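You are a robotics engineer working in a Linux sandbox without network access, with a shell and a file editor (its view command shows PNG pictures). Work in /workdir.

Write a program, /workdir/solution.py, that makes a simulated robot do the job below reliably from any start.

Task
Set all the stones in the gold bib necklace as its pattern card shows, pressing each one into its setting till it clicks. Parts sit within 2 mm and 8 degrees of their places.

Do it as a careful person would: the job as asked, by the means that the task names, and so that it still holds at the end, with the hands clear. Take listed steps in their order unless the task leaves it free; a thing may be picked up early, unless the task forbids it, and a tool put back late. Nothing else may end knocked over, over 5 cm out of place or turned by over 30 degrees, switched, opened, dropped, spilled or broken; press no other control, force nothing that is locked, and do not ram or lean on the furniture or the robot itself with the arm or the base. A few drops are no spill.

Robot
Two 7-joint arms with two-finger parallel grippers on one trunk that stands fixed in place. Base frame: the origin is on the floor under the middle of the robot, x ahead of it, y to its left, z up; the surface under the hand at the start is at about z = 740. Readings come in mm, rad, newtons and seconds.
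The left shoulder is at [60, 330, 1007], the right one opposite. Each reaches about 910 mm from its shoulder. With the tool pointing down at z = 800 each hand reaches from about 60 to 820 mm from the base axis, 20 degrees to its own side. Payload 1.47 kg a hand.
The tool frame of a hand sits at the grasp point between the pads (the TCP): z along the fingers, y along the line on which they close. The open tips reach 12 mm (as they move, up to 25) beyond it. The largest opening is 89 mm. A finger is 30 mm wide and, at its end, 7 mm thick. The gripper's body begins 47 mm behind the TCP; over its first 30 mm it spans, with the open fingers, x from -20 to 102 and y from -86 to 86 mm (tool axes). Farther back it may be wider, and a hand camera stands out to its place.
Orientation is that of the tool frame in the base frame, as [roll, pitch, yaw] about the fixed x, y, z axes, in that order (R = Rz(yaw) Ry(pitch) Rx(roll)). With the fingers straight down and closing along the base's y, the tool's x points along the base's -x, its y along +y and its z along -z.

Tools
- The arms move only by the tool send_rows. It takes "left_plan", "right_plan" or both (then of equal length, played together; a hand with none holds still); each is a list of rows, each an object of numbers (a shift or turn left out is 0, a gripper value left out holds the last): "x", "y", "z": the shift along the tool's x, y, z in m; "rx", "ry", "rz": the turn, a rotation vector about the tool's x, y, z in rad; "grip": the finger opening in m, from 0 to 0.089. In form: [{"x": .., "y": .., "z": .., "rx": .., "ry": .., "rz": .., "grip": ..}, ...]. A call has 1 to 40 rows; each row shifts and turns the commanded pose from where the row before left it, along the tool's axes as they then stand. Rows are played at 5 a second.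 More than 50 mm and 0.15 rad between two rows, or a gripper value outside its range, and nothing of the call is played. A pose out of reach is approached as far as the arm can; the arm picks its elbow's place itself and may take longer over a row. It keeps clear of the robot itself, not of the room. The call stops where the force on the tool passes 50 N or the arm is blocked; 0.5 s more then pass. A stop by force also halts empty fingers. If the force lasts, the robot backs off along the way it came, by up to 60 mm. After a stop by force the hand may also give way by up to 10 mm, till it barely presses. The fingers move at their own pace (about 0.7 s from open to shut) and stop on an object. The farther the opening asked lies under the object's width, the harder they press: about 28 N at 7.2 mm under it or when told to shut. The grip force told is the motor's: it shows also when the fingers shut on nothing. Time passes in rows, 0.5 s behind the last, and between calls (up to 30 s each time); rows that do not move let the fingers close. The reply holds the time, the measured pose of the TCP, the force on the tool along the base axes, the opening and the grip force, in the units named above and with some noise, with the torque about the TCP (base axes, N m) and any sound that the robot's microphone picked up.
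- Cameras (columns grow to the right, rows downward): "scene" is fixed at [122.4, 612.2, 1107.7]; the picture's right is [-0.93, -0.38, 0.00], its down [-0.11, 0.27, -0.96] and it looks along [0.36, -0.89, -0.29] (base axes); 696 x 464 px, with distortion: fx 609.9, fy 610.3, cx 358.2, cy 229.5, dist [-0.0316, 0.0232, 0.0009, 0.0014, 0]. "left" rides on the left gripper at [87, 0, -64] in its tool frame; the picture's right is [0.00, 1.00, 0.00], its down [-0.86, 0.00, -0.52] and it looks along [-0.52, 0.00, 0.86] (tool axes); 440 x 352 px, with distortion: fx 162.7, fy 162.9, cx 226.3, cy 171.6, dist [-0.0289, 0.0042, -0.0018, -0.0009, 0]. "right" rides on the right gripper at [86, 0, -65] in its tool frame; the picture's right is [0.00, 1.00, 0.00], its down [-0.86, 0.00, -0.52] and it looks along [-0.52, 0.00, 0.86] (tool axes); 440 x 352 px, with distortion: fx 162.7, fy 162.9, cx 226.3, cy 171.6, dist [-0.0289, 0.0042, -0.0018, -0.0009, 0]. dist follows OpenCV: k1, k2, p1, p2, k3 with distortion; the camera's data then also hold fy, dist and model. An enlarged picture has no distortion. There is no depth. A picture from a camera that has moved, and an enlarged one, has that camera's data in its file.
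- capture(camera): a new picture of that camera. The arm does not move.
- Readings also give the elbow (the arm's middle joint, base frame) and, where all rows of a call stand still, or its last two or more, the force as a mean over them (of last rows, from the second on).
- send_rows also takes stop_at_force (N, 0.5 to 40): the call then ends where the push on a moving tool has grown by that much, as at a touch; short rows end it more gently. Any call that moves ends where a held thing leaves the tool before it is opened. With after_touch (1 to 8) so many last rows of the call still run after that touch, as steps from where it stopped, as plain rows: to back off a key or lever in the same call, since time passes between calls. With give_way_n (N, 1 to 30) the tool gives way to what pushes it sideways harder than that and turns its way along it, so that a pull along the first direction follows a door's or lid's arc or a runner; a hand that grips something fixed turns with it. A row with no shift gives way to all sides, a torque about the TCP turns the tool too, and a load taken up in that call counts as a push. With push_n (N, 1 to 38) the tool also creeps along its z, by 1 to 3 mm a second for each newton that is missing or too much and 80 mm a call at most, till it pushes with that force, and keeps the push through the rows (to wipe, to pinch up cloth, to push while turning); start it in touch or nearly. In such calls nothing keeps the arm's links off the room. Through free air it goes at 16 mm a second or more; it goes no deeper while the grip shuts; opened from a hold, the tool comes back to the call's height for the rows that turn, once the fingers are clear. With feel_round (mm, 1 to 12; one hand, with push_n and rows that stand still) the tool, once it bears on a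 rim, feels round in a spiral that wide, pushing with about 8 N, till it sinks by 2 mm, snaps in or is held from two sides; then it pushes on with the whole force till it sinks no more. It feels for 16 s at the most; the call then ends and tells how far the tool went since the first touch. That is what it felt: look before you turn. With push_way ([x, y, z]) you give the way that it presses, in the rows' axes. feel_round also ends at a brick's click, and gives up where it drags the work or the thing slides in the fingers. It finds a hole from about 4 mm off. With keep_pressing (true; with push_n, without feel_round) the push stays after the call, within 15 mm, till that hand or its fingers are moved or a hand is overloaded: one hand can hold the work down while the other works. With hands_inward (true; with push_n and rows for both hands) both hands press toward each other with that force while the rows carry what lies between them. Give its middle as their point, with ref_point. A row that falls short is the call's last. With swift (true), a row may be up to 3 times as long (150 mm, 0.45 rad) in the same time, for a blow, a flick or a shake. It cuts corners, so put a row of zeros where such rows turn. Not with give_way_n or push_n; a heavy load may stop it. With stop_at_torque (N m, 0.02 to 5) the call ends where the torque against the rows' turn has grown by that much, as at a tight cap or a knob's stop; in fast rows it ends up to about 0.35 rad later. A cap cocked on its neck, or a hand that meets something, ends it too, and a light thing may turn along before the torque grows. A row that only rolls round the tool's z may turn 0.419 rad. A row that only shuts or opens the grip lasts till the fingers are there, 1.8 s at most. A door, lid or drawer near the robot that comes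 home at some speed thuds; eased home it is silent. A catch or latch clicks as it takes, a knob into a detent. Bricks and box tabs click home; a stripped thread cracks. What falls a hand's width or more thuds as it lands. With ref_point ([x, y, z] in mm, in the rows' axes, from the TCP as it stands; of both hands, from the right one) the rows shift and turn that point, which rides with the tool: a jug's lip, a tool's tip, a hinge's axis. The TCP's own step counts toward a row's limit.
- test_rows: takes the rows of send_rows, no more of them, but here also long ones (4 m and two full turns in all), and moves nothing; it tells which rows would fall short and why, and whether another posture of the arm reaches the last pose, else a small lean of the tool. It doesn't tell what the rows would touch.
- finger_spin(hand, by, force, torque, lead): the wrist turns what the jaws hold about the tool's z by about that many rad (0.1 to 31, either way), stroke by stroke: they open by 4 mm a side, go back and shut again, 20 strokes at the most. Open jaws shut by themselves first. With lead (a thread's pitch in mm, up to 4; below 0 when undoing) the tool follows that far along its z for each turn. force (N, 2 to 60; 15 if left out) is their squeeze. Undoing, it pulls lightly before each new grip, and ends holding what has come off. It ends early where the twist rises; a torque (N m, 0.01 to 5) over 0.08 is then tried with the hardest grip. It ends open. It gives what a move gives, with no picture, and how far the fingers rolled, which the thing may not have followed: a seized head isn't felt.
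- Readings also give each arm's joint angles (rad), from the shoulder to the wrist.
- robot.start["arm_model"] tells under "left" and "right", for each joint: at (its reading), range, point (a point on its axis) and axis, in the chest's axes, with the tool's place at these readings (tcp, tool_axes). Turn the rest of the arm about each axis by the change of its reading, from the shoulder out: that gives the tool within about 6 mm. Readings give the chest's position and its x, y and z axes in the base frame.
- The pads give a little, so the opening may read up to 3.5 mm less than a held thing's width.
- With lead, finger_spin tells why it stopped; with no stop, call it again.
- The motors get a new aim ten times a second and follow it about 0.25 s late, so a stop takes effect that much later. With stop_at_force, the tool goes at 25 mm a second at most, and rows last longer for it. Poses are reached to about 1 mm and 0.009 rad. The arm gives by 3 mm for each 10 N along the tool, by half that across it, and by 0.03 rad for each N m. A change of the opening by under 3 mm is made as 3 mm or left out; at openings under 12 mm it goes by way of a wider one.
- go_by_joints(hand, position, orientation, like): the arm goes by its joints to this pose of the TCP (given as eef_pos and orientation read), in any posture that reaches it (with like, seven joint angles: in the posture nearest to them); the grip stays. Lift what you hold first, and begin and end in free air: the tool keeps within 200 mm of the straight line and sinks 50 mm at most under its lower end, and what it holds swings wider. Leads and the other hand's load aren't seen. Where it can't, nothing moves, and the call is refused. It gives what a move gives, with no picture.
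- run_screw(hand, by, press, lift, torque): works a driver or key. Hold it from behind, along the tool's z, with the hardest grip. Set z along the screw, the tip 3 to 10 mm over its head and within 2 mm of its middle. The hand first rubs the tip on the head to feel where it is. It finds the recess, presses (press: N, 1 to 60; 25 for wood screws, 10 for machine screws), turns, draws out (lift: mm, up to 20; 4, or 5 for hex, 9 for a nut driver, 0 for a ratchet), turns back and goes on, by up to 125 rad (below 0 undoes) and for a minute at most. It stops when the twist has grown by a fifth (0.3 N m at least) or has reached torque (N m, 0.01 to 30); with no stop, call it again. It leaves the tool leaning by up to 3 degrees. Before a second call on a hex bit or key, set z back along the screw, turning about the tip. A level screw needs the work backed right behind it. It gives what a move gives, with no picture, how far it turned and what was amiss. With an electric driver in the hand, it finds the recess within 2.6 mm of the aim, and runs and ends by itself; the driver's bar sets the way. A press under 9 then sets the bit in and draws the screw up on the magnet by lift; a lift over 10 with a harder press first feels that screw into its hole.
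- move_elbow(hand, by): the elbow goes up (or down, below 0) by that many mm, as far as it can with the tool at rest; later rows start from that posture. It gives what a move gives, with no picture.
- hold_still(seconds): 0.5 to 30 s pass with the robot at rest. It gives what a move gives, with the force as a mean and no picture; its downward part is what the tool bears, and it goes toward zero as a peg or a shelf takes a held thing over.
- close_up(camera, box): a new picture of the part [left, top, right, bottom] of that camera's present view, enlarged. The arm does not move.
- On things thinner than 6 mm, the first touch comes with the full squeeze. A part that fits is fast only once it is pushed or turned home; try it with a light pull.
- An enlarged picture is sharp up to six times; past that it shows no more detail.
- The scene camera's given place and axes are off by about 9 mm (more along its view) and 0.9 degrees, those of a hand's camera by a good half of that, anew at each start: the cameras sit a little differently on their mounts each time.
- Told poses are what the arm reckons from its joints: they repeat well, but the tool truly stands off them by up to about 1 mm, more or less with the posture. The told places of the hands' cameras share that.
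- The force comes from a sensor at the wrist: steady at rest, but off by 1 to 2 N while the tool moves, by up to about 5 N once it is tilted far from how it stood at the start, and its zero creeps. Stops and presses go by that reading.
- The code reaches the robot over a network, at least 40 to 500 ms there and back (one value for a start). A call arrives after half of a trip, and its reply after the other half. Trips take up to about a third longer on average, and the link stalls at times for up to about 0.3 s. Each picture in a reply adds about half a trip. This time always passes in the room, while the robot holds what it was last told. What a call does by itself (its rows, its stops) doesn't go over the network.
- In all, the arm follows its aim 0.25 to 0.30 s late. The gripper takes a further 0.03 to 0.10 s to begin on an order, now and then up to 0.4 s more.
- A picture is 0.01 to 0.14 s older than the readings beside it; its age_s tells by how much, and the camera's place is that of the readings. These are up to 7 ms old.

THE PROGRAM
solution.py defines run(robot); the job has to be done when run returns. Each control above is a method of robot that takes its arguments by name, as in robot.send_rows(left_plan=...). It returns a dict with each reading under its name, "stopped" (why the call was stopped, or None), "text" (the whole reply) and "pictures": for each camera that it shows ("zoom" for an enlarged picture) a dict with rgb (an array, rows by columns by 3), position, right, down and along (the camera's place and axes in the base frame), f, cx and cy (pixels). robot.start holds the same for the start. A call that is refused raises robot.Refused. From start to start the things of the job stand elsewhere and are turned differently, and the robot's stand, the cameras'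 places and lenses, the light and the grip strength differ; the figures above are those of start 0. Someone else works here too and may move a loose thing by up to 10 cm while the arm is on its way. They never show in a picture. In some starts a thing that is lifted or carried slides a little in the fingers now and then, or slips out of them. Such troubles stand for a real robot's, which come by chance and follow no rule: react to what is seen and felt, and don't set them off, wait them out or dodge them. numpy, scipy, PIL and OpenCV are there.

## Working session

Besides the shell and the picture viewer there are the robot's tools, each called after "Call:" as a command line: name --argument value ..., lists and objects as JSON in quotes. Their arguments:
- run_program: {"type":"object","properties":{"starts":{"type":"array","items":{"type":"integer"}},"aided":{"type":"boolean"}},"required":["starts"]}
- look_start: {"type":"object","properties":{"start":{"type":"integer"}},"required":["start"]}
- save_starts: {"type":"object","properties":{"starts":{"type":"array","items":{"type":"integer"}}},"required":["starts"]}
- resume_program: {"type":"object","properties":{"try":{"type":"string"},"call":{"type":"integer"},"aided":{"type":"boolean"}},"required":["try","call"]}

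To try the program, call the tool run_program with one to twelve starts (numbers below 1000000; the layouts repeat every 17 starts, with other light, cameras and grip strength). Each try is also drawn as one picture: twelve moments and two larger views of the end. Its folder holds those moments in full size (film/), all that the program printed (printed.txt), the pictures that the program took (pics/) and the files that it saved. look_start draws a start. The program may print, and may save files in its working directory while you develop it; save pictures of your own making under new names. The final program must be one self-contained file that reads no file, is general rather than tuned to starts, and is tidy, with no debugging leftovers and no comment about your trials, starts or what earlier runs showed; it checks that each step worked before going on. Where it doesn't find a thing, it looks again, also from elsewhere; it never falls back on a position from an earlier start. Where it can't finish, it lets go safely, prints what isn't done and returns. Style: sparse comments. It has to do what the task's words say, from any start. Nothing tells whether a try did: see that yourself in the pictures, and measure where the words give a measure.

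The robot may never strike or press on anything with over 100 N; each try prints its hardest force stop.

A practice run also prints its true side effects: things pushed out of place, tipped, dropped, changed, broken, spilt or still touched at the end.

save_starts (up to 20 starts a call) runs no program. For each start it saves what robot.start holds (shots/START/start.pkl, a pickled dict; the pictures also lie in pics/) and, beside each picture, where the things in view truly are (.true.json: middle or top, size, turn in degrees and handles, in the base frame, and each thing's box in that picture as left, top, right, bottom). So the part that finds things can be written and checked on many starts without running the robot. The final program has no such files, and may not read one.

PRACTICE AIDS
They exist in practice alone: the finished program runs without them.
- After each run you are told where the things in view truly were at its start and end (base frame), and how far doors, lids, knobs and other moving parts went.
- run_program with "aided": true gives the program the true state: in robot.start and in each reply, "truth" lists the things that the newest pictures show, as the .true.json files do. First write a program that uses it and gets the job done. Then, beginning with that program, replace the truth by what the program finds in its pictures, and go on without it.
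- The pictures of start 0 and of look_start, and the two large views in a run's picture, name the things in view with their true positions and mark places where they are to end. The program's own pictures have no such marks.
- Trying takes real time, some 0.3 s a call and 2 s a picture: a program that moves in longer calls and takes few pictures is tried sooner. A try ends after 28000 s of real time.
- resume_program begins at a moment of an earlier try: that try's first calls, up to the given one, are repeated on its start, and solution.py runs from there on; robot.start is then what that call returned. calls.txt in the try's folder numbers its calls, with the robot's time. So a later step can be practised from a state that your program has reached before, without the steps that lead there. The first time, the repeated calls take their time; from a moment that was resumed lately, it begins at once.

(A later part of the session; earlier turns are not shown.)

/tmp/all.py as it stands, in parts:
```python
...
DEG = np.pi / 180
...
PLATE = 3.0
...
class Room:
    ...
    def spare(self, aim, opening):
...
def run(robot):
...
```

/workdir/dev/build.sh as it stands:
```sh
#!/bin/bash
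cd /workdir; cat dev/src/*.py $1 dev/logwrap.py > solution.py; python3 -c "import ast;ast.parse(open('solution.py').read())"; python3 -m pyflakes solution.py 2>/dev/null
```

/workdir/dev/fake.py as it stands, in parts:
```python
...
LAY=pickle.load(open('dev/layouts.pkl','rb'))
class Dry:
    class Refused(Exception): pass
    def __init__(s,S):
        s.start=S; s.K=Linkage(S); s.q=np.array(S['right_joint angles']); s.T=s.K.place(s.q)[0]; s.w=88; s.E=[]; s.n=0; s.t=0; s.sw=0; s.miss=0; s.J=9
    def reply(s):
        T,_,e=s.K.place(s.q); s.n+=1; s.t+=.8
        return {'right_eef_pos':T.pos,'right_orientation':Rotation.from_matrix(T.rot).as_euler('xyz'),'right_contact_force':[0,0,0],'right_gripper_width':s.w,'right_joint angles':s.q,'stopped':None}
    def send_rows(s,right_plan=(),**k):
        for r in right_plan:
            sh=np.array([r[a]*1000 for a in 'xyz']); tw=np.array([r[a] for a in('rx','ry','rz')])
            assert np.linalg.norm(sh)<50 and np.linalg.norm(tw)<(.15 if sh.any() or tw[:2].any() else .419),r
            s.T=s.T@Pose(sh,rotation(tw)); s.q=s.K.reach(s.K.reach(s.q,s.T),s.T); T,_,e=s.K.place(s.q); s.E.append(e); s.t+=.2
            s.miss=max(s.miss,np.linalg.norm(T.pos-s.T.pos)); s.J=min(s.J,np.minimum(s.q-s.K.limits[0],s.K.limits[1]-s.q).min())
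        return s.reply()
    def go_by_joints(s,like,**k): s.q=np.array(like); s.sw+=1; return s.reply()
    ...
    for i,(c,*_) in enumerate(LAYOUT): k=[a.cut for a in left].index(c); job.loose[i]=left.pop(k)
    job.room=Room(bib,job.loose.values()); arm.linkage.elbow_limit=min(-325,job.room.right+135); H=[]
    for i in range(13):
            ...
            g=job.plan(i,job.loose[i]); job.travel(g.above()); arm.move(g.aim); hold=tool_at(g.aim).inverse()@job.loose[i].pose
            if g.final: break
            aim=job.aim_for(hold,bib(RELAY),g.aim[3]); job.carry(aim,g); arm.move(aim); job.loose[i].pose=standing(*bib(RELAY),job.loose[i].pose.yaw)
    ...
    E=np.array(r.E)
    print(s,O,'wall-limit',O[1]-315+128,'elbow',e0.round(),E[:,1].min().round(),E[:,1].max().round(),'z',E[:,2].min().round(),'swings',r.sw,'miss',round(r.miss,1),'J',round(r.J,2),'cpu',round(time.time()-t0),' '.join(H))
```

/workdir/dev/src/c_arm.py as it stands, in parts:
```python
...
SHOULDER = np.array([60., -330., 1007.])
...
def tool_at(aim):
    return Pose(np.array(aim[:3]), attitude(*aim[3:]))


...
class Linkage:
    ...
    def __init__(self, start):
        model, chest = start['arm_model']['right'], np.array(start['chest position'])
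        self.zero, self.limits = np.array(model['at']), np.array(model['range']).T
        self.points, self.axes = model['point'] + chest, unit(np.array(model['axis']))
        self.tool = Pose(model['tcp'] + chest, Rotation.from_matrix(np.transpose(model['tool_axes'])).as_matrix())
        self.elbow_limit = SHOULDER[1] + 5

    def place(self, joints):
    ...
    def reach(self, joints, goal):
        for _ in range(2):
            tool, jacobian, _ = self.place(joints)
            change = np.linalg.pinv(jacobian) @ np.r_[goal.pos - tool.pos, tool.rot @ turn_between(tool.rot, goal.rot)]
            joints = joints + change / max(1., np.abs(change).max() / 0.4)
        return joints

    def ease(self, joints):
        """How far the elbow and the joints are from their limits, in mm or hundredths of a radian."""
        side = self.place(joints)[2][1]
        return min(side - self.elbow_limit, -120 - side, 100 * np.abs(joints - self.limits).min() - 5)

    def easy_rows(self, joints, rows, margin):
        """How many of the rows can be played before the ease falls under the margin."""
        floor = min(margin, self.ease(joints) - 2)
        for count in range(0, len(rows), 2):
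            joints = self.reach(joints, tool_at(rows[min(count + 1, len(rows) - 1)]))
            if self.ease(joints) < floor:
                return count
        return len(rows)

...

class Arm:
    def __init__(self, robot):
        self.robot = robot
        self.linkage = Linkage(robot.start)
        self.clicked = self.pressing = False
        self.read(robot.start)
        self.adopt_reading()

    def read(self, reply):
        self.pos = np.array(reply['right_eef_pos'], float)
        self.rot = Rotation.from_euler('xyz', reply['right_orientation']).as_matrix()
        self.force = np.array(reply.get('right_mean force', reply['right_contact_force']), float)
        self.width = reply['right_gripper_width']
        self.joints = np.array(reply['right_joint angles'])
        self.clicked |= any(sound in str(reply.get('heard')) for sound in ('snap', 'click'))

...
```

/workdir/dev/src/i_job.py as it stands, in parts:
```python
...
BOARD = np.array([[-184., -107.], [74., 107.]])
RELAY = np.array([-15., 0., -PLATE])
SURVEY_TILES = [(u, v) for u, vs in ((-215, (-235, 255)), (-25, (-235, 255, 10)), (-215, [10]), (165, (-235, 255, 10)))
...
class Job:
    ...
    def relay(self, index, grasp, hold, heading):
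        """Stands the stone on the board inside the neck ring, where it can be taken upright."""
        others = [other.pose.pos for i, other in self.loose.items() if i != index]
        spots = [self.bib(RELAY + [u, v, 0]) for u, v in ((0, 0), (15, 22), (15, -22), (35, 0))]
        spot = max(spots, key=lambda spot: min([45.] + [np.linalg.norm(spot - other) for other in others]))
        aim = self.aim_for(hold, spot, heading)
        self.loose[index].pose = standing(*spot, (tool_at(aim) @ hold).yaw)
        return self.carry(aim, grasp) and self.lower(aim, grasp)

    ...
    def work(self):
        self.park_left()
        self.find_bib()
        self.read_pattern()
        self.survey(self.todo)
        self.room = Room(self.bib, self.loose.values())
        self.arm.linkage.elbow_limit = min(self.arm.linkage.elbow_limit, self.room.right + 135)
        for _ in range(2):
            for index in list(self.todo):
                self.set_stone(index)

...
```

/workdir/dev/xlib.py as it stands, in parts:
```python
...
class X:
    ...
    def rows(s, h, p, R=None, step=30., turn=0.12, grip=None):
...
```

```bash
cd /workdir; python3 - <<'E'
p='dev/src/c_arm.py'; s=open(p).read()
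s=s.replace("""        side = self.place(joints)[2][1]
        return min(side - self.elbow_limit, -120 - side, 100 * np.abs(joints - self.limits).min() - 5)
""","""        _, side, height = self.place(joints)[2]
        travel = np.minimum(joints - self.limits[0], self.limits[1] - joints).min()
        return min(side - self.elbow_limit, -130 - side, height - 1070, 200 * travel - 10)
""").replace("in mm or hundredths of a radian","in mm or the like")
open(p,'w').write(s)
p='dev/fake.py'; s=open(p).read()
s=s.replace("if g.final: break","""if DBG: print('  ',i,g.aim[:3].round(),(g.aim[3:]/DEG).round(),round(job.room.spare(g.aim,g.width+8)),r.q.round(2),r.E[-1].round(),np.array(r.E)[:,1].min().round(),r.sw,round(r.miss),round(r.J,2))
            if g.final: break""").replace("class Dry","import os; DBG=os.environ.get('D')\nclass Dry").replace(",' '.join(H))",")")
open(p,'w').write(s)
E
D=1 python3 dev/fake.py 0 15 16
```

```text
   0 [ 361. -404.  774.] [ 86. -20.] 9 [-0.37 -0.06  0.26  2.79 -0.73  0.51 -0.96] [  95. -329. 1302.] -329.0 0 0 0.36
   0 [ 505. -175.  788.] [26.  0.] 51 [ 0.31  0.3   0.03  2.24 -0.02  0.61 -0.11] [ 190. -287. 1271.] -329.0 1 0 0.36
   1 [405.  -5. 772.] [-2.  0.] 24 [ 0.59  0.35  0.16  2.23 -0.1   0.57  0.86] [ 179. -240. 1265.] -329.0 1 0 0.36
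   2 [303.  42. 773.] [-94. -15.] 6 [0.63 0.22 0.35 2.53 0.31 0.19 2.3 ] [ 141. -249. 1282.] -329.0 1 0 0.36
   2 [ 505. -175.  788.] [-4.  0.] 48 [ 0.17  0.3   0.17  2.24 -0.09  0.61  0.47] [ 194. -299. 1271.] -329.0 1 0 0.36
   3 [ 460. -417.  774.] [ 93. -25.] 4 [ 1.07  0.42 -1.08  2.52 -0.18  0.41 -1.43] [ 169. -229. 1265.] -329.0 5 0 0.36
   3 [ 505. -175.  788.] [3. 0.] 48 [ 1.28  0.52 -0.96  2.2   0.65  0.74 -0.17] [ 150. -178. 1246.] -329.0 5 0 0.36
   4 [ 418. -367.  773.] [ 91. -10.] 12 [ 2.07 -0.12 -2.15  2.63 -0.6   0.5  -1.14] [ 129. -365. 1294.] -365.0 6 1 0.36
   4 [ 505. -175.  788.] [1. 0.] 48 [ 3.14 -0.32 -2.81  2.23 -0.18  0.62  0.44] [ 198. -313. 1270.] -389.0 8 1 -0.09
   5 [403.  46. 773.] [-87. -15.] 2 [ 1.58  0.54 -0.81  2.17  1.06  0.65  1.51] [  96. -147. 1239.] -389.0 10 1 -0.09
   5 [ 505. -175.  788.] [3. 0.] 48 [ 1.12  0.42 -0.78  2.22  0.48  0.67 -0.07] [ 161. -208. 1259.] -389.0 10 1 -0.09
   6 [ 411. -412.  774.] [ 93. -20.] 1 [ 1.28  0.26 -1.34  2.69 -0.27  0.37 -1.41] [ 134. -261. 1287.] -389.0 12 1 -0.09
   6 [ 505. -175.  788.] [3. 0.] 48 [ 1.27  0.51 -0.95  2.2   0.63  0.73 -0.16] [ 151. -181. 1248.] -389.0 12 1 -0.09
   7 [355.  -7. 772.] [-8.  0.] 25 [ 1.83  0.47 -0.97  2.33  0.67  0.65  0.49] [  61. -166. 1255.] -389.0 12 1 -0.09
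   8 [ 516. -379.  773.] [ 57. -15.] 8 [ 0.86  0.59 -0.91  2.15  0.34  0.79 -1.25] [ 216. -212. 1232.] -389.0 12 1 -0.09
   8 [ 505. -175.  788.] [12.  0.] 47 [ 1.28  0.52 -0.96  2.2   0.64  0.73 -0.33] [ 150. -179. 1247.] -389.0 12 1 -0.09
   9 [ 365. -358.  773.] [ 36. -10.] 6 [ 1.84  0.07 -1.86  2.71 -0.07  0.59 -0.59] [ 107. -311. 1300.] -389.0 13 1 -0.09
   9 [ 505. -175.  788.] [13.  0.] 47 [ 1.26  0.51 -0.94  2.2   0.63  0.73 -0.34] [ 151. -182. 1248.] -389.0 13 1 -0.09
   10 [453.  46. 774.] [-78. -20.] 7 [ 1.5   0.71 -0.91  2.    1.23  0.9   1.2 ] [ 117. -117. 1207.] -389.0 13 1 -0.09
   10 [ 505. -175.  788.] [-11.   0.] 47 [ 1.    0.38 -0.66  2.22  0.39  0.65  0.25] [ 167. -224. 1264.] -389.0 14 1 -0.09
   11 [ 466. -373.  773.] [ 75. -10.] 4 [ 1.03  0.4  -1.02  2.43  0.33  0.57 -1.56] [ 171. -233. 1266.] -389.0 16 1 -0.09
   11 [ 505. -175.  788.] [7. 0.] 47 [ 1.36  0.59 -1.05  2.19  0.74  0.78 -0.31] [ 143. -160. 1237.] -389.0 16 1 -0.09
   12 [305.  -9. 772.] [-8.  0.] 28 [ 2.16  0.51 -1.19  2.44  0.81  0.67  0.48] [  12. -171. 1254.] -389.0 16 1 -0.09
0 [ 520 -175] wall-limit -362 elbow -324.0 -389.0 -117.0 z 1207.0 swings 16 miss 0.8 J -0.09 cpu 3
   0 [ 296. -389.  774.] [ 89. -25.] 2 [-0.59 -0.34  0.67  3.03 -0.51  0.47 -1.03] [  29. -270. 1297.] -304.0 1 0 0.12
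   0 [ 505. -175.  788.] [29.  0.] 52 [ 0.33  0.3   0.01  2.24 -0.    0.61 -0.17] [ 188. -286. 1272.] -318.0 4 0 0.12
   1 [439.  -5. 772.] [3. 0.] 24 [ 0.59  0.41  0.12  2.13 -0.08  0.61  0.72] [ 192. -233. 1255.] -318.0 4 0 0.12
   2 [340.  49. 773.] [-94. -15.] -1 [0.63 0.28 0.29 2.42 0.3  0.24 2.25] [ 157. -242. 1274.] -318.0 4 0 0.12
   2 [ 505. -175.  788.] [-4.  0.] 48 [ 0.16  0.3   0.17  2.24 -0.09  0.61  0.46] [ 193. -299. 1271.] -318.0 4 0 0.12
   3 [ 396. -399.  774.] [ 91. -25.] 4 [ 1.47  0.28 -1.44  2.72 -0.39  0.43 -1.19] [ 121. -248. 1287.] -318.0 9 0 0.12
   3 [ 505. -175.  788.] [1. 0.] 49 [ 1.25  0.49 -0.92  2.21  0.61  0.72 -0.11] [ 152. -186. 1250.] -318.0 9 0 0.12
   4 [ 351. -352.  773.] [ 92. -10.] 11 [ 2.24  0.23 -2.15  2.89  0.05  0.39 -1.57] [  69. -272. 1299.] -334.0 9 0 0.12
   4 [ 505. -175.  788.] [2. 0.] 48 [ 1.38  0.61 -1.08  2.19  0.78  0.8  -0.24] [ 140. -153. 1233.] -334.0 10 0 0.12
   5 [440.  46. 773.] [-86. -15.] 2 [ 1.5   0.62 -0.82  2.06  1.07  0.74  1.47] [ 112. -133. 1224.] -334.0 11 0 0.12
   5 [ 505. -175.  788.] [4. 0.] 48 [ 1.13  0.43 -0.8   2.22  0.49  0.68 -0.08] [ 160. -206. 1258.] -334.0 11 0 0.12
   6 [ 346. -396.  774.] [ 92. -20.] 1 [ 1.97  0.34 -1.91  2.91 -0.09  0.35 -1.49] [  74. -236. 1289.] -334.0 13 0 0.12
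   6 [ 505. -175.  788.] [2. 0.] 48 [ 1.31  0.54 -1.    2.2   0.68  0.75 -0.19] [ 147. -172. 1243.] -334.0 13 0 0.12
   7 [389.  -4. 772.] [-14.   0.] 22 [ 1.78  0.59 -1.01  2.22  0.77  0.74  0.48] [  64. -139. 1235.] -334.0 13 0 0.12
   8 [ 450. -361.  773.] [ 81. -10.] 1 [ 1.06  0.31 -1.03  2.51  0.19  0.51 -1.53] [ 155. -252. 1278.] -334.0 13 0 0.12
   8 [ 505. -175.  788.] [13.  0.] 47 [ 1.31  0.54 -0.99  2.2   0.68  0.75 -0.37] [ 147. -173. 1244.] -334.0 13 0 0.12
   9 [ 298. -344.  773.] [ 33. -10.] 2 [ 2.29  0.38 -2.13  2.92  0.41  0.63 -0.83] [  39. -238. 1289.] -334.0 13 1 0.12
   9 [ 505. -175.  788.] [10.  0.] 47 [ 1.3   0.53 -0.98  2.2   0.67  0.75 -0.31] [ 148. -175. 1245.] -334.0 13 6 0.12
   10 [490.  45. 773.] [-79. -15.] 0 [ 1.21  0.65 -0.62  1.89  0.91  0.78  1.41] [ 163. -142. 1213.] -334.0 14 6 0.12
   10 [ 505. -175.  788.] [-12.   0.] 47 [ 1.03  0.39 -0.7   2.22  0.41  0.66  0.24] [ 165. -220. 1263.] -334.0 14 6 0.12
   11 [ 399. -356.  773.] [ 59. -10.] 1 [ 1.85 -0.17 -1.9   2.62 -0.55  0.63 -0.61] [ 125. -379. 1293.] -379.0 15 6 0.12
   11 [ 505. -175.  788.] [14.  0.] 47 [ 1.26  0.5  -0.94  2.2   0.62  0.73 -0.35] [ 151. -183. 1249.] -379.0 15 6 0.12
   12 [339.  -2. 772.] [-11.   0.] 21 [ 1.92  0.47 -1.02  2.35  0.69  0.65  0.56] [  49. -168. 1256.] -379.0 15 6 0.12
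15 [ 520 -175] wall-limit -362 elbow -318.0 -379.0 -133.0 z 1213.0 swings 15 miss 6.2 J 0.12 cpu 3
   0 [ 536. -481.  774.] [ 87. -20.] 1 [-2.51 -0.59  2.3   2.18  0.15  0.53 -1.76] [ 237. -247. 1231.] -252.0 3 0 0.33
   0 [ 755. -225.  788.] [27.  0.] 14 [-2.89 -1.23  2.86  0.65  0.26  1.29 -0.39] [ 347. -271. 1059.] -285.0 3 34 -0.1
   1 [711. -44. 772.] [-1.  0.] 7 [-2.61 -1.17  2.86  0.81  0.28  1.2   0.33] [ 317. -195. 1075.] -285.0 3 34 -0.1
   2 [613.  11. 773.] [-91. -15.] -1 [-2.31 -0.82  2.7   1.53  0.75  0.84  1.62] [ 243. -163. 1172.] -285.0 3 34 -0.1
   2 [ 755. -225.  788.] [-1.  0.] 14 [-2.82 -1.1   2.78  0.91  0.35  1.19  0.04] [ 335. -258. 1096.] -285.0 3 34 -0.1
   3 [ 636. -481.  774.] [ 91. -20.] 1 [-2.79 -0.74  2.55  1.77  0.06  0.67 -1.73] [ 286. -279. 1194.] -285.0 4 34 -0.1
   3 [ 755. -225.  788.] [1. 0.] 14 [-2.74 -1.14  2.59  0.89  0.53  1.22 -0.07] [ 333. -244. 1089.] -285.0 4 34 -0.1
   4 [ 587. -436.  773.] [ 91. -10.] 12 [-2.82 -0.55  2.65  1.99  0.13  0.63 -1.79] [ 251. -292. 1232.] -295.0 4 34 -0.1
   4 [ 755. -225.  788.] [1. 0.] 14 [-2.75 -1.13  2.61  0.9   0.51  1.22 -0.05] [ 333. -245. 1090.] -295.0 4 34 -0.1
   5 [713.   7. 773.] [-88. -15.] 3 [-2.49 -1.26  2.51  0.77  0.9   1.22  1.64] [ 311. -179. 1057.] -295.0 4 34 -0.1
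   5 [ 755. -225.  788.] [2. 0.] 14 [-2.92 -1.07  3.    0.91  0.13  1.16  0.05] [ 337. -276. 1101.] -295.0 5 34 -0.1
   6 [ 586. -481.  774.] [ 87. -20.] 1 [-2.79 -0.6   2.57  1.98 -0.06  0.61 -1.6 ] [ 260. -286. 1223.] -295.0 6 34 -0.1
   6 [ 755. -225.  788.] [-3.  0.] 14 [-2.98 -1.51  2.96  0.11  0.18  1.53  0.18] [ 353. -292.  974.] -297.0 6 34 -0.1
   7 [661. -42. 772.] [-15.   0.] 21 [-2.99 -1.63  1.83 -0.45  1.31  1.63  0.85] [ 356. -336.  978.] -456.0 9 34 -0.51
   8 [ 685. -435.  773.] [ 59. -10.] 8 [-3.61 -1.6   1.74 -0.56  1.27  1.73 -0.97] [ 298. -507.  989.] -507.0 9 34 -0.55
   8 [ 755. -225.  788.] [14.  0.] 14 [-3.   -1.44  3.19  0.23 -0.05  1.47 -0.09] [ 354. -285.  993.] -507.0 9 42 -0.55
   9 [ 535. -435.  773.] [ 59. -10.] 8 [-2.49 -0.6   2.3   2.1   0.42  0.74 -1.47] [ 238. -243. 1229.] -507.0 15 42 -0.55
   9 [ 755. -225.  788.] [14.  0.] 14 [-2.94 -1.07  3.04  0.91  0.09  1.16 -0.13] [ 338. -279. 1101.] -507.0 15 42 -0.55
   10 [762.   2. 774.] [-105.  -25.] 2 [-2.71 -1.28  2.91  0.69  0.68  1.01  1.91] [ 333. -216. 1043.] -507.0 15 42 -0.55
   10 [ 755. -225.  788.] [-15.   0.] 14 [-2.89 -1.08  2.94  0.91  0.2   1.17  0.33] [ 337. -271. 1100.] -507.0 15 42 -0.55
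   11 [ 635. -435.  773.] [ 58. -10.] 7 [-2.88 -0.74  2.66  1.65  0.2   0.9  -1.26] [ 291. -293. 1191.] -507.0 16 42 -0.55
   11 [ 755. -225.  788.] [13.  0.] 14 [-2.89 -1.08  2.93  0.91  0.2   1.17 -0.15] [ 336. -270. 1100.] -507.0 19 42 -0.55
   12 [611. -40. 772.] [-14.   0.] 20 [-2.44 -0.77  2.86  1.54  0.25  0.87  0.58] [ 253. -185. 1182.] -507.0 19 42 -0.55
16 [ 770 -225] wall-limit -412 elbow -401.0 -507.0 -163.0 z 959.0 swings 19 miss 41.9 J -0.55 cpu 4
```

```bash
cd /workdir; python3 - <<'E'
p='dev/src/c_arm.py'; s=open(p).read()
a=s.index('    def easy_rows'); b=s.index('class Arm')
s=s[:a]+'''    def outlook(self, joints, rows):
        """How many of the rows can be played at ease, and the least ease on the way."""
        least = self.ease(joints)
        floor = min(0, least - 3)
        for count in range(0, len(rows), 2):
            joints = self.reach(joints, tool_at(rows[min(count + 1, len(rows) - 1)]))
            least = min(least, self.ease(joints))
            if least < floor:
                return count, least
        return len(rows), least

    def swings(self, joints):
        """Runs of postures that swing the elbow round with the tool at rest."""
        tool, jacobian, _ = self.place(joints)
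        for sign in (1, -1):
            way, postures = sign * np.linalg.svd(jacobian)[2][-1], [joints]
            for _ in range(12):
                idle = np.linalg.svd(self.place(postures[-1])[1])[2][-1]
                way = idle * np.sign(idle @ way)
                postures.append(self.reach(postures[-1] + 0.2 * way, tool))
                if self.ease(postures[-1]) < min(self.ease(joints), 0) - 8:
                    break
                yield postures[:0:-3][::-1]

    def prepare(self, joints, rows):
        """The swing to make first, and how many of the rows to play before looking ahead again."""
        count, least = self.outlook(joints, rows)
        if count == len(rows) and least > -10:
            return [], count
        best, swing = max(((self.outlook(run[-1], rows), run) for run in self.swings(joints)),
                          key=lambda option: option[0], default=((0, 0), []))
        if best > (count, least) and (best[0] == len(rows) or count == 0):
            return swing, max(best[0], 4)
        return [], max(count, 4)


'''+s[b:]
s=s.replace("""        self.elbow_limit = SHOULDER[1] + 5
""","""        self.limits[:, [0, 2]] = [[-1.35], [1.35]]
        self.elbow_limit = SHOULDER[1] - 5
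""")
s=s.replace("return min(side - self.elbow_limit, -130 - side, height - 1070, 200 * travel - 10)","return min(side - self.elbow_limit, -130 - side, height - 1030, 100 * travel - 5)")
open(p,'w').write(s)
p='dev/fake.py'; s=open(p).read()
s=s.replace("min(-325,","min(-335,")
open(p,'w').write(s)
E
python3 dev/fake.py;  D=1 python3 dev/fake.py 15 16
```

```text
0 [ 520 -175] wall-limit -362 elbow -324.0 -345.0 -227.0 z 1239.0 swings 12 miss 0.0 J 0.08 cpu 3
1 [ 720 -175] wall-limit -362 elbow -324.0 -327.0 -177.0 z 1097.0 swings 7 miss 0.0 J 0.16 cpu 3
2 [ 720 -175] wall-limit -362 elbow -334.0 -328.0 -138.0 z 1074.0 swings 4 miss 0.0 J 0.11 cpu 2
3 [ 620 -275] wall-limit -462 elbow -334.0 -356.0 -237.0 z 1217.0 swings 10 miss 0.0 J 0.12 cpu 2
4 [ 720 -175] wall-limit -362 elbow -320.0 -331.0 -179.0 z 1071.0 swings 7 miss 0.0 J 0.14 cpu 3
5 [ 720 -175] wall-limit -362 elbow -318.0 -326.0 -172.0 z 1097.0 swings 6 miss 0.0 J 0.23 cpu 3
6 [ 720 -275] wall-limit -462 elbow -328.0 -399.0 -242.0 z 1134.0 swings 5 miss 0.0 J 0.38 cpu 3
7 [ 720 -275] wall-limit -462 elbow -334.0 -395.0 -240.0 z 1141.0 swings 5 miss 0.0 J 0.28 cpu 3
8 [ 620 -175] wall-limit -362 elbow -321.0 -343.0 -162.0 z 1159.0 swings 11 miss 0.0 J 0.13 cpu 3
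9 [ 670 -225] wall-limit -412 elbow -326.0 -363.0 -155.0 z 1152.0 swings 8 miss 0.0 J 0.25 cpu 3
10 [ 670 -175] wall-limit -362 elbow -332.0 -336.0 -130.0 z 1126.0 swings 9 miss 0.0 J 0.11 cpu 3
11 [ 670 -175] wall-limit -362 elbow -333.0 -334.0 -126.0 z 1145.0 swings 11 miss 0.0 J 0.19 cpu 3
12 [ 720 -175] wall-limit -362 elbow -318.0 -334.0 -181.0 z 1072.0 swings 7 miss 0.0 J -0.41 cpu 3
13 [ 670 -225] wall-limit -412 elbow -334.0 -399.0 -173.0 z 1148.0 swings 9 miss 0.0 J 0.23 cpu 2
14 [ 670 -275] wall-limit -462 elbow -327.0 -390.0 -198.0 z 1174.0 swings 8 miss 0.0 J 0.3 cpu 2
15 [ 520 -175] wall-limit -362 elbow -318.0 -340.0 -216.0 z 1205.0 swings 21 miss 0.0 J 0.11 cpu 2
16 [ 770 -225] wall-limit -412 elbow -325.0 -440.0 -92.0 z 938.0 swings 27 miss 53.1 J -0.67 cpu 3
   0 [ 296. -389.  774.] [ 89. -25.] 2 [-0.82 -0.46  1.05  3.05 -0.08  0.42 -1.31] [  20. -221. 1281.] -290.0 2 0 0.11
   0 [ 505. -175.  788.] [29.  0.] 52 [-0.02  0.32  0.36  2.23 -0.19  0.62 -0.03] [ 198. -315. 1270.] -326.0 5 0 0.11
   1 [439.  -5. 772.] [3. 0.] 24 [ 0.28  0.45  0.44  2.12 -0.31  0.64  0.89] [ 217. -263. 1251.] -326.0 5 0 0.11
   2 [340.  49. 773.] [-94. -15.] -1 [ 0.3   0.33  0.57  2.43 -0.05  0.23  2.51] [ 181. -263. 1270.] -326.0 5 0 0.11
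   2 [ 505. -175.  788.] [-4.  0.] 48 [ 0.42  0.3  -0.08  2.24  0.04  0.61  0.37] [ 186. -279. 1272.] -326.0 7 0 0.11
   3 [ 396. -399.  774.] [ 91. -25.] 4 [-0.62  0.05  0.58  2.67 -0.89  0.61 -0.83] [ 124. -340. 1297.] -340.0 9 0 0.11
   3 [ 505. -175.  788.] [1. 0.] 49 [ 0.63  0.31 -0.29  2.24  0.15  0.61  0.21] [ 180. -261. 1271.] -340.0 12 0 0.11
   4 [ 351. -352.  773.] [ 92. -10.] 11 [-0.36 -0.15  0.37  2.88 -0.31  0.41 -1.32] [  72. -314. 1304.] -340.0 14 0 0.11
   4 [ 505. -175.  788.] [2. 0.] 48 [-0.03  0.32  0.36  2.23 -0.19  0.62  0.45] [ 199. -316. 1270.] -340.0 14 0 0.11
   5 [440.  46. 773.] [-86. -15.] 2 [ 0.17  0.51  0.56  2.14 -0.12  0.41  2.26] [ 235. -272. 1240.] -340.0 14 0 0.11
   5 [ 505. -175.  788.] [4. 0.] 48 [ 0.45  0.3  -0.12  2.24  0.06  0.61  0.22] [ 185. -276. 1272.] -340.0 16 0 0.11
   6 [ 346. -396.  774.] [ 92. -20.] 1 [-0.47 -0.14  0.38  2.87 -0.72  0.46 -1.04] [  76. -316. 1304.] -340.0 17 0 0.11
   6 [ 505. -175.  788.] [2. 0.] 48 [ 0.65  0.31 -0.32  2.24  0.17  0.62  0.17] [ 179. -259. 1270.] -340.0 19 0 0.11
   7 [389.  -4. 772.] [-14.   0.] 22 [ 0.96  0.32 -0.17  2.27  0.1   0.56  0.95] [ 148. -220. 1269.] -340.0 19 0 0.11
   8 [ 450. -361.  773.] [ 81. -10.] 1 [ 0.42  0.17 -0.43  2.51 -0.21  0.51 -1.23] [ 156. -311. 1288.] -340.0 19 0 0.11
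   8 [ 505. -175.  788.] [13.  0.] 47 [ 0.68  0.32 -0.34  2.23  0.18  0.62 -0.02] [ 178. -257. 1270.] -340.0 19 0 0.11
   9 [ 298. -344.  773.] [ 33. -10.] 2 [-0.16 -0.24  0.18  2.94 -0.09  0.59 -0.48] [  43. -318. 1304.] -340.0 21 0 0.11
   9 [ 505. -175.  788.] [10.  0.] 47 [ 0.03  0.31  0.3   2.24 -0.16  0.61  0.27] [ 197. -310. 1271.] -340.0 21 0 0.11
   10 [490.  45. 773.] [-79. -15.] 0 [0.32 0.57 0.36 1.95 0.09 0.54 1.93] [ 244. -249. 1226.] -340.0 21 0 0.11
   10 [ 505. -175.  788.] [-12.   0.] 47 [-0.07  0.32  0.41  2.23 -0.22  0.62  0.69] [ 200. -319. 1269.] -340.0 21 0 0.11
   11 [ 399. -356.  773.] [ 59. -10.] 1 [-0.34  0.05  0.32  2.63 -0.31  0.57 -0.78] [ 126. -336. 1297.] -340.0 21 0 0.11
   11 [ 505. -175.  788.] [14.  0.] 47 [-0.07  0.32  0.4   2.23 -0.21  0.62  0.24] [ 200. -319. 1269.] -340.0 21 0 0.11
   12 [339.  -2. 772.] [-11.   0.] 21 [ 0.34  0.27  0.5   2.39 -0.26  0.53  1.24] [ 167. -265. 1277.] -340.0 21 0 0.11
15 [ 520 -175] wall-limit -362 elbow -318.0 -340.0 -216.0 z 1205.0 swings 21 miss 0.0 J 0.11 cpu 2
   0 [ 536. -481.  774.] [ 87. -20.] 1 [ 0.36  0.47 -0.58  2.18 -0.19  0.53 -1.51] [ 231. -296. 1248.] -301.0 5 0 0.11
   0 [ 755. -225.  788.] [27.  0.] 14 [ 0.58  1.35 -1.17  0.85  1.14  1.43 -0.66] [ 330. -212. 1051.] -301.0 10 17 0.07
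   1 [711. -44. 772.] [-1.  0.] 7 [ 0.79  1.41 -1.19  0.74  1.18  1.44  0.11] [ 301. -157. 1034.] -301.0 10 17 0.07
   2 [613.  11. 773.] [-91. -15.] -1 [ 0.59  0.77 -0.12  1.55  0.46  0.75  1.77] [ 263. -201. 1182.] -301.0 13 17 0.07
   2 [ 755. -225.  788.] [-1.  0.] 14 [ 0.17  1.07 -0.05  0.91  0.04  1.16  0.15] [ 338. -284. 1101.] -301.0 13 17 0.07
   3 [ 636. -481.  774.] [ 91. -20.] 1 [-0.16  0.64 -0.    1.75 -0.51  0.75 -1.37] [ 275. -365. 1210.] -365.0 13 17 0.07
   3 [ 755. -225.  788.] [1. 0.] 14 [ 0.15  1.07 -0.    0.91  0.    1.16  0.13] [ 339. -288. 1102.] -365.0 13 17 0.07
   4 [ 587. -436.  773.] [ 91. -10.] 12 [-0.29  0.5   0.14  1.98 -0.39  0.67 -1.43] [ 241. -375. 1239.] -375.0 13 17 0.07
   4 [ 755. -225.  788.] [1. 0.] 14 [ 0.14  1.07  0.03  0.91 -0.03  1.16  0.15] [ 339. -290. 1102.] -375.0 13 17 0.07
   5 [713.   7. 773.] [-88. -15.] 3 [ 0.44  1.17 -0.06  0.81  0.34  1.09  1.79] [ 324. -210. 1073.] -375.0 13 17 0.07
   5 [ 755. -225.  788.] [2. 0.] 14 [ 0.13  1.07  0.04  0.91 -0.04  1.16  0.12] [ 340. -291. 1101.] -375.0 13 17 0.07
   6 [ 586. -481.  774.] [ 87. -20.] 1 [-0.25  0.52  0.07  1.95 -0.61  0.71 -1.24] [ 247. -374. 1234.] -375.0 13 17 0.07
   6 [ 755. -225.  788.] [-3.  0.] 14 [ 0.15  1.63  0.03 -0.11 -0.03  1.63  0.19] [ 346. -284.  938.] -375.0 15 17 -0.06
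   7 [661. -42. 772.] [-15.   0.] 21 [ 0.75  1.55  1.58 -0.45 -1.59  1.59  0.56] [ 238.  -92. 1014.] -375.0 19 17 -0.51
   8 [ 685. -435.  773.] [ 59. -10.] 8 [ 0.26  1.63  1.35 -0.56 -1.53  1.68 -1.34] [ 329. -206.  980.] -375.0 21 17 -0.54
   8 [ 755. -225.  788.] [14.  0.] 14 [ 0.08  1.13  0.16  0.81 -0.16  1.21 -0.05] [ 345. -298. 1085.] -375.0 21 53 -0.54
   9 [ 535. -435.  773.] [ 59. -10.] 8 [-0.38  0.42  0.22  2.1  -0.39  0.73 -0.9 ] [ 218. -381. 1254.] -381.0 21 53 -0.54
   9 [ 755. -225.  788.] [14.  0.] 14 [ 0.21  1.07 -0.13  0.91  0.12  1.16 -0.14] [ 337. -277. 1101.] -381.0 21 53 -0.54
   10 [762.   2. 774.] [-105.  -25.] 2 [ 0.45  1.28 -0.26  0.69  0.71  1.01  1.9 ] [ 332. -215. 1042.] -381.0 21 53 -0.54
   10 [ 755. -225.  788.] [-15.   0.] 14 [ 0.26  1.08 -0.23  0.91  0.22  1.17  0.32] [ 336. -268. 1099.] -381.0 21 53 -0.54
   11 [ 635. -435.  773.] [ 58. -10.] 7 [-0.01  0.68 -0.14  1.65 -0.09  0.89 -1.08] [ 285. -340. 1201.] -381.0 21 53 -0.54
   11 [ 755. -225.  788.] [13.  0.] 14 [ 0.05  1.54 -1.39 -0.11  1.4   1.62 -0.06] [ 355. -367. 1005.] -381.0 26 53 -0.54
   12 [611. -40. 772.] [-14.   0.] 20 [ 0.01  1.57 -1.53 -0.72  1.54  1.6   0.98] [ 354. -379. 1006.] -381.0 27 53 -0.67
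16 [ 770 -225] wall-limit -412 elbow -325.0 -440.0 -92.0 z 938.0 swings 27 miss 53.1 J -0.67 cpu 4
```

```bash
cd /workdir; python3 - <<'E'
p='dev/src/i_job.py'; s=open(p).read()
s=s.replace("RELAY = np.array([-15., 0., -PLATE])","RELAY = np.array([-30., 0., -PLATE])")
s=s.replace("((0, 0), (15, 22), (15, -22), (35, 0))","((0, 0), (25, -25), (25, 25), (50, 0))").replace("self.room.right + 135","self.room.right + 150")
open(p,'w').write(s)
p='dev/fake.py'; s=open(p).read()
s=s.replace("+135","+150")
open(p,'w').write(s)
E
python3 dev/fake.py 16 12 13 2 4; dev/build.sh
```

```text
16 [ 770 -225] wall-limit -412 elbow -325.0 -302.0 -141.0 z 1034.0 swings 5 miss 0.0 J 0.11 cpu 3
12 [ 720 -175] wall-limit -362 elbow -318.0 -335.0 -181.0 z 1072.0 swings 7 miss 0.0 J -0.41 cpu 3
13 [ 670 -225] wall-limit -412 elbow -334.0 -367.0 -152.0 z 1145.0 swings 8 miss 0.0 J 0.18 cpu 3
2 [ 720 -175] wall-limit -362 elbow -334.0 -328.0 -138.0 z 1074.0 swings 4 miss 0.0 J 0.11 cpu 3
4 [ 720 -175] wall-limit -362 elbow -320.0 -331.0 -179.0 z 1071.0 swings 7 miss 0.0 J 0.14 cpu 3
```

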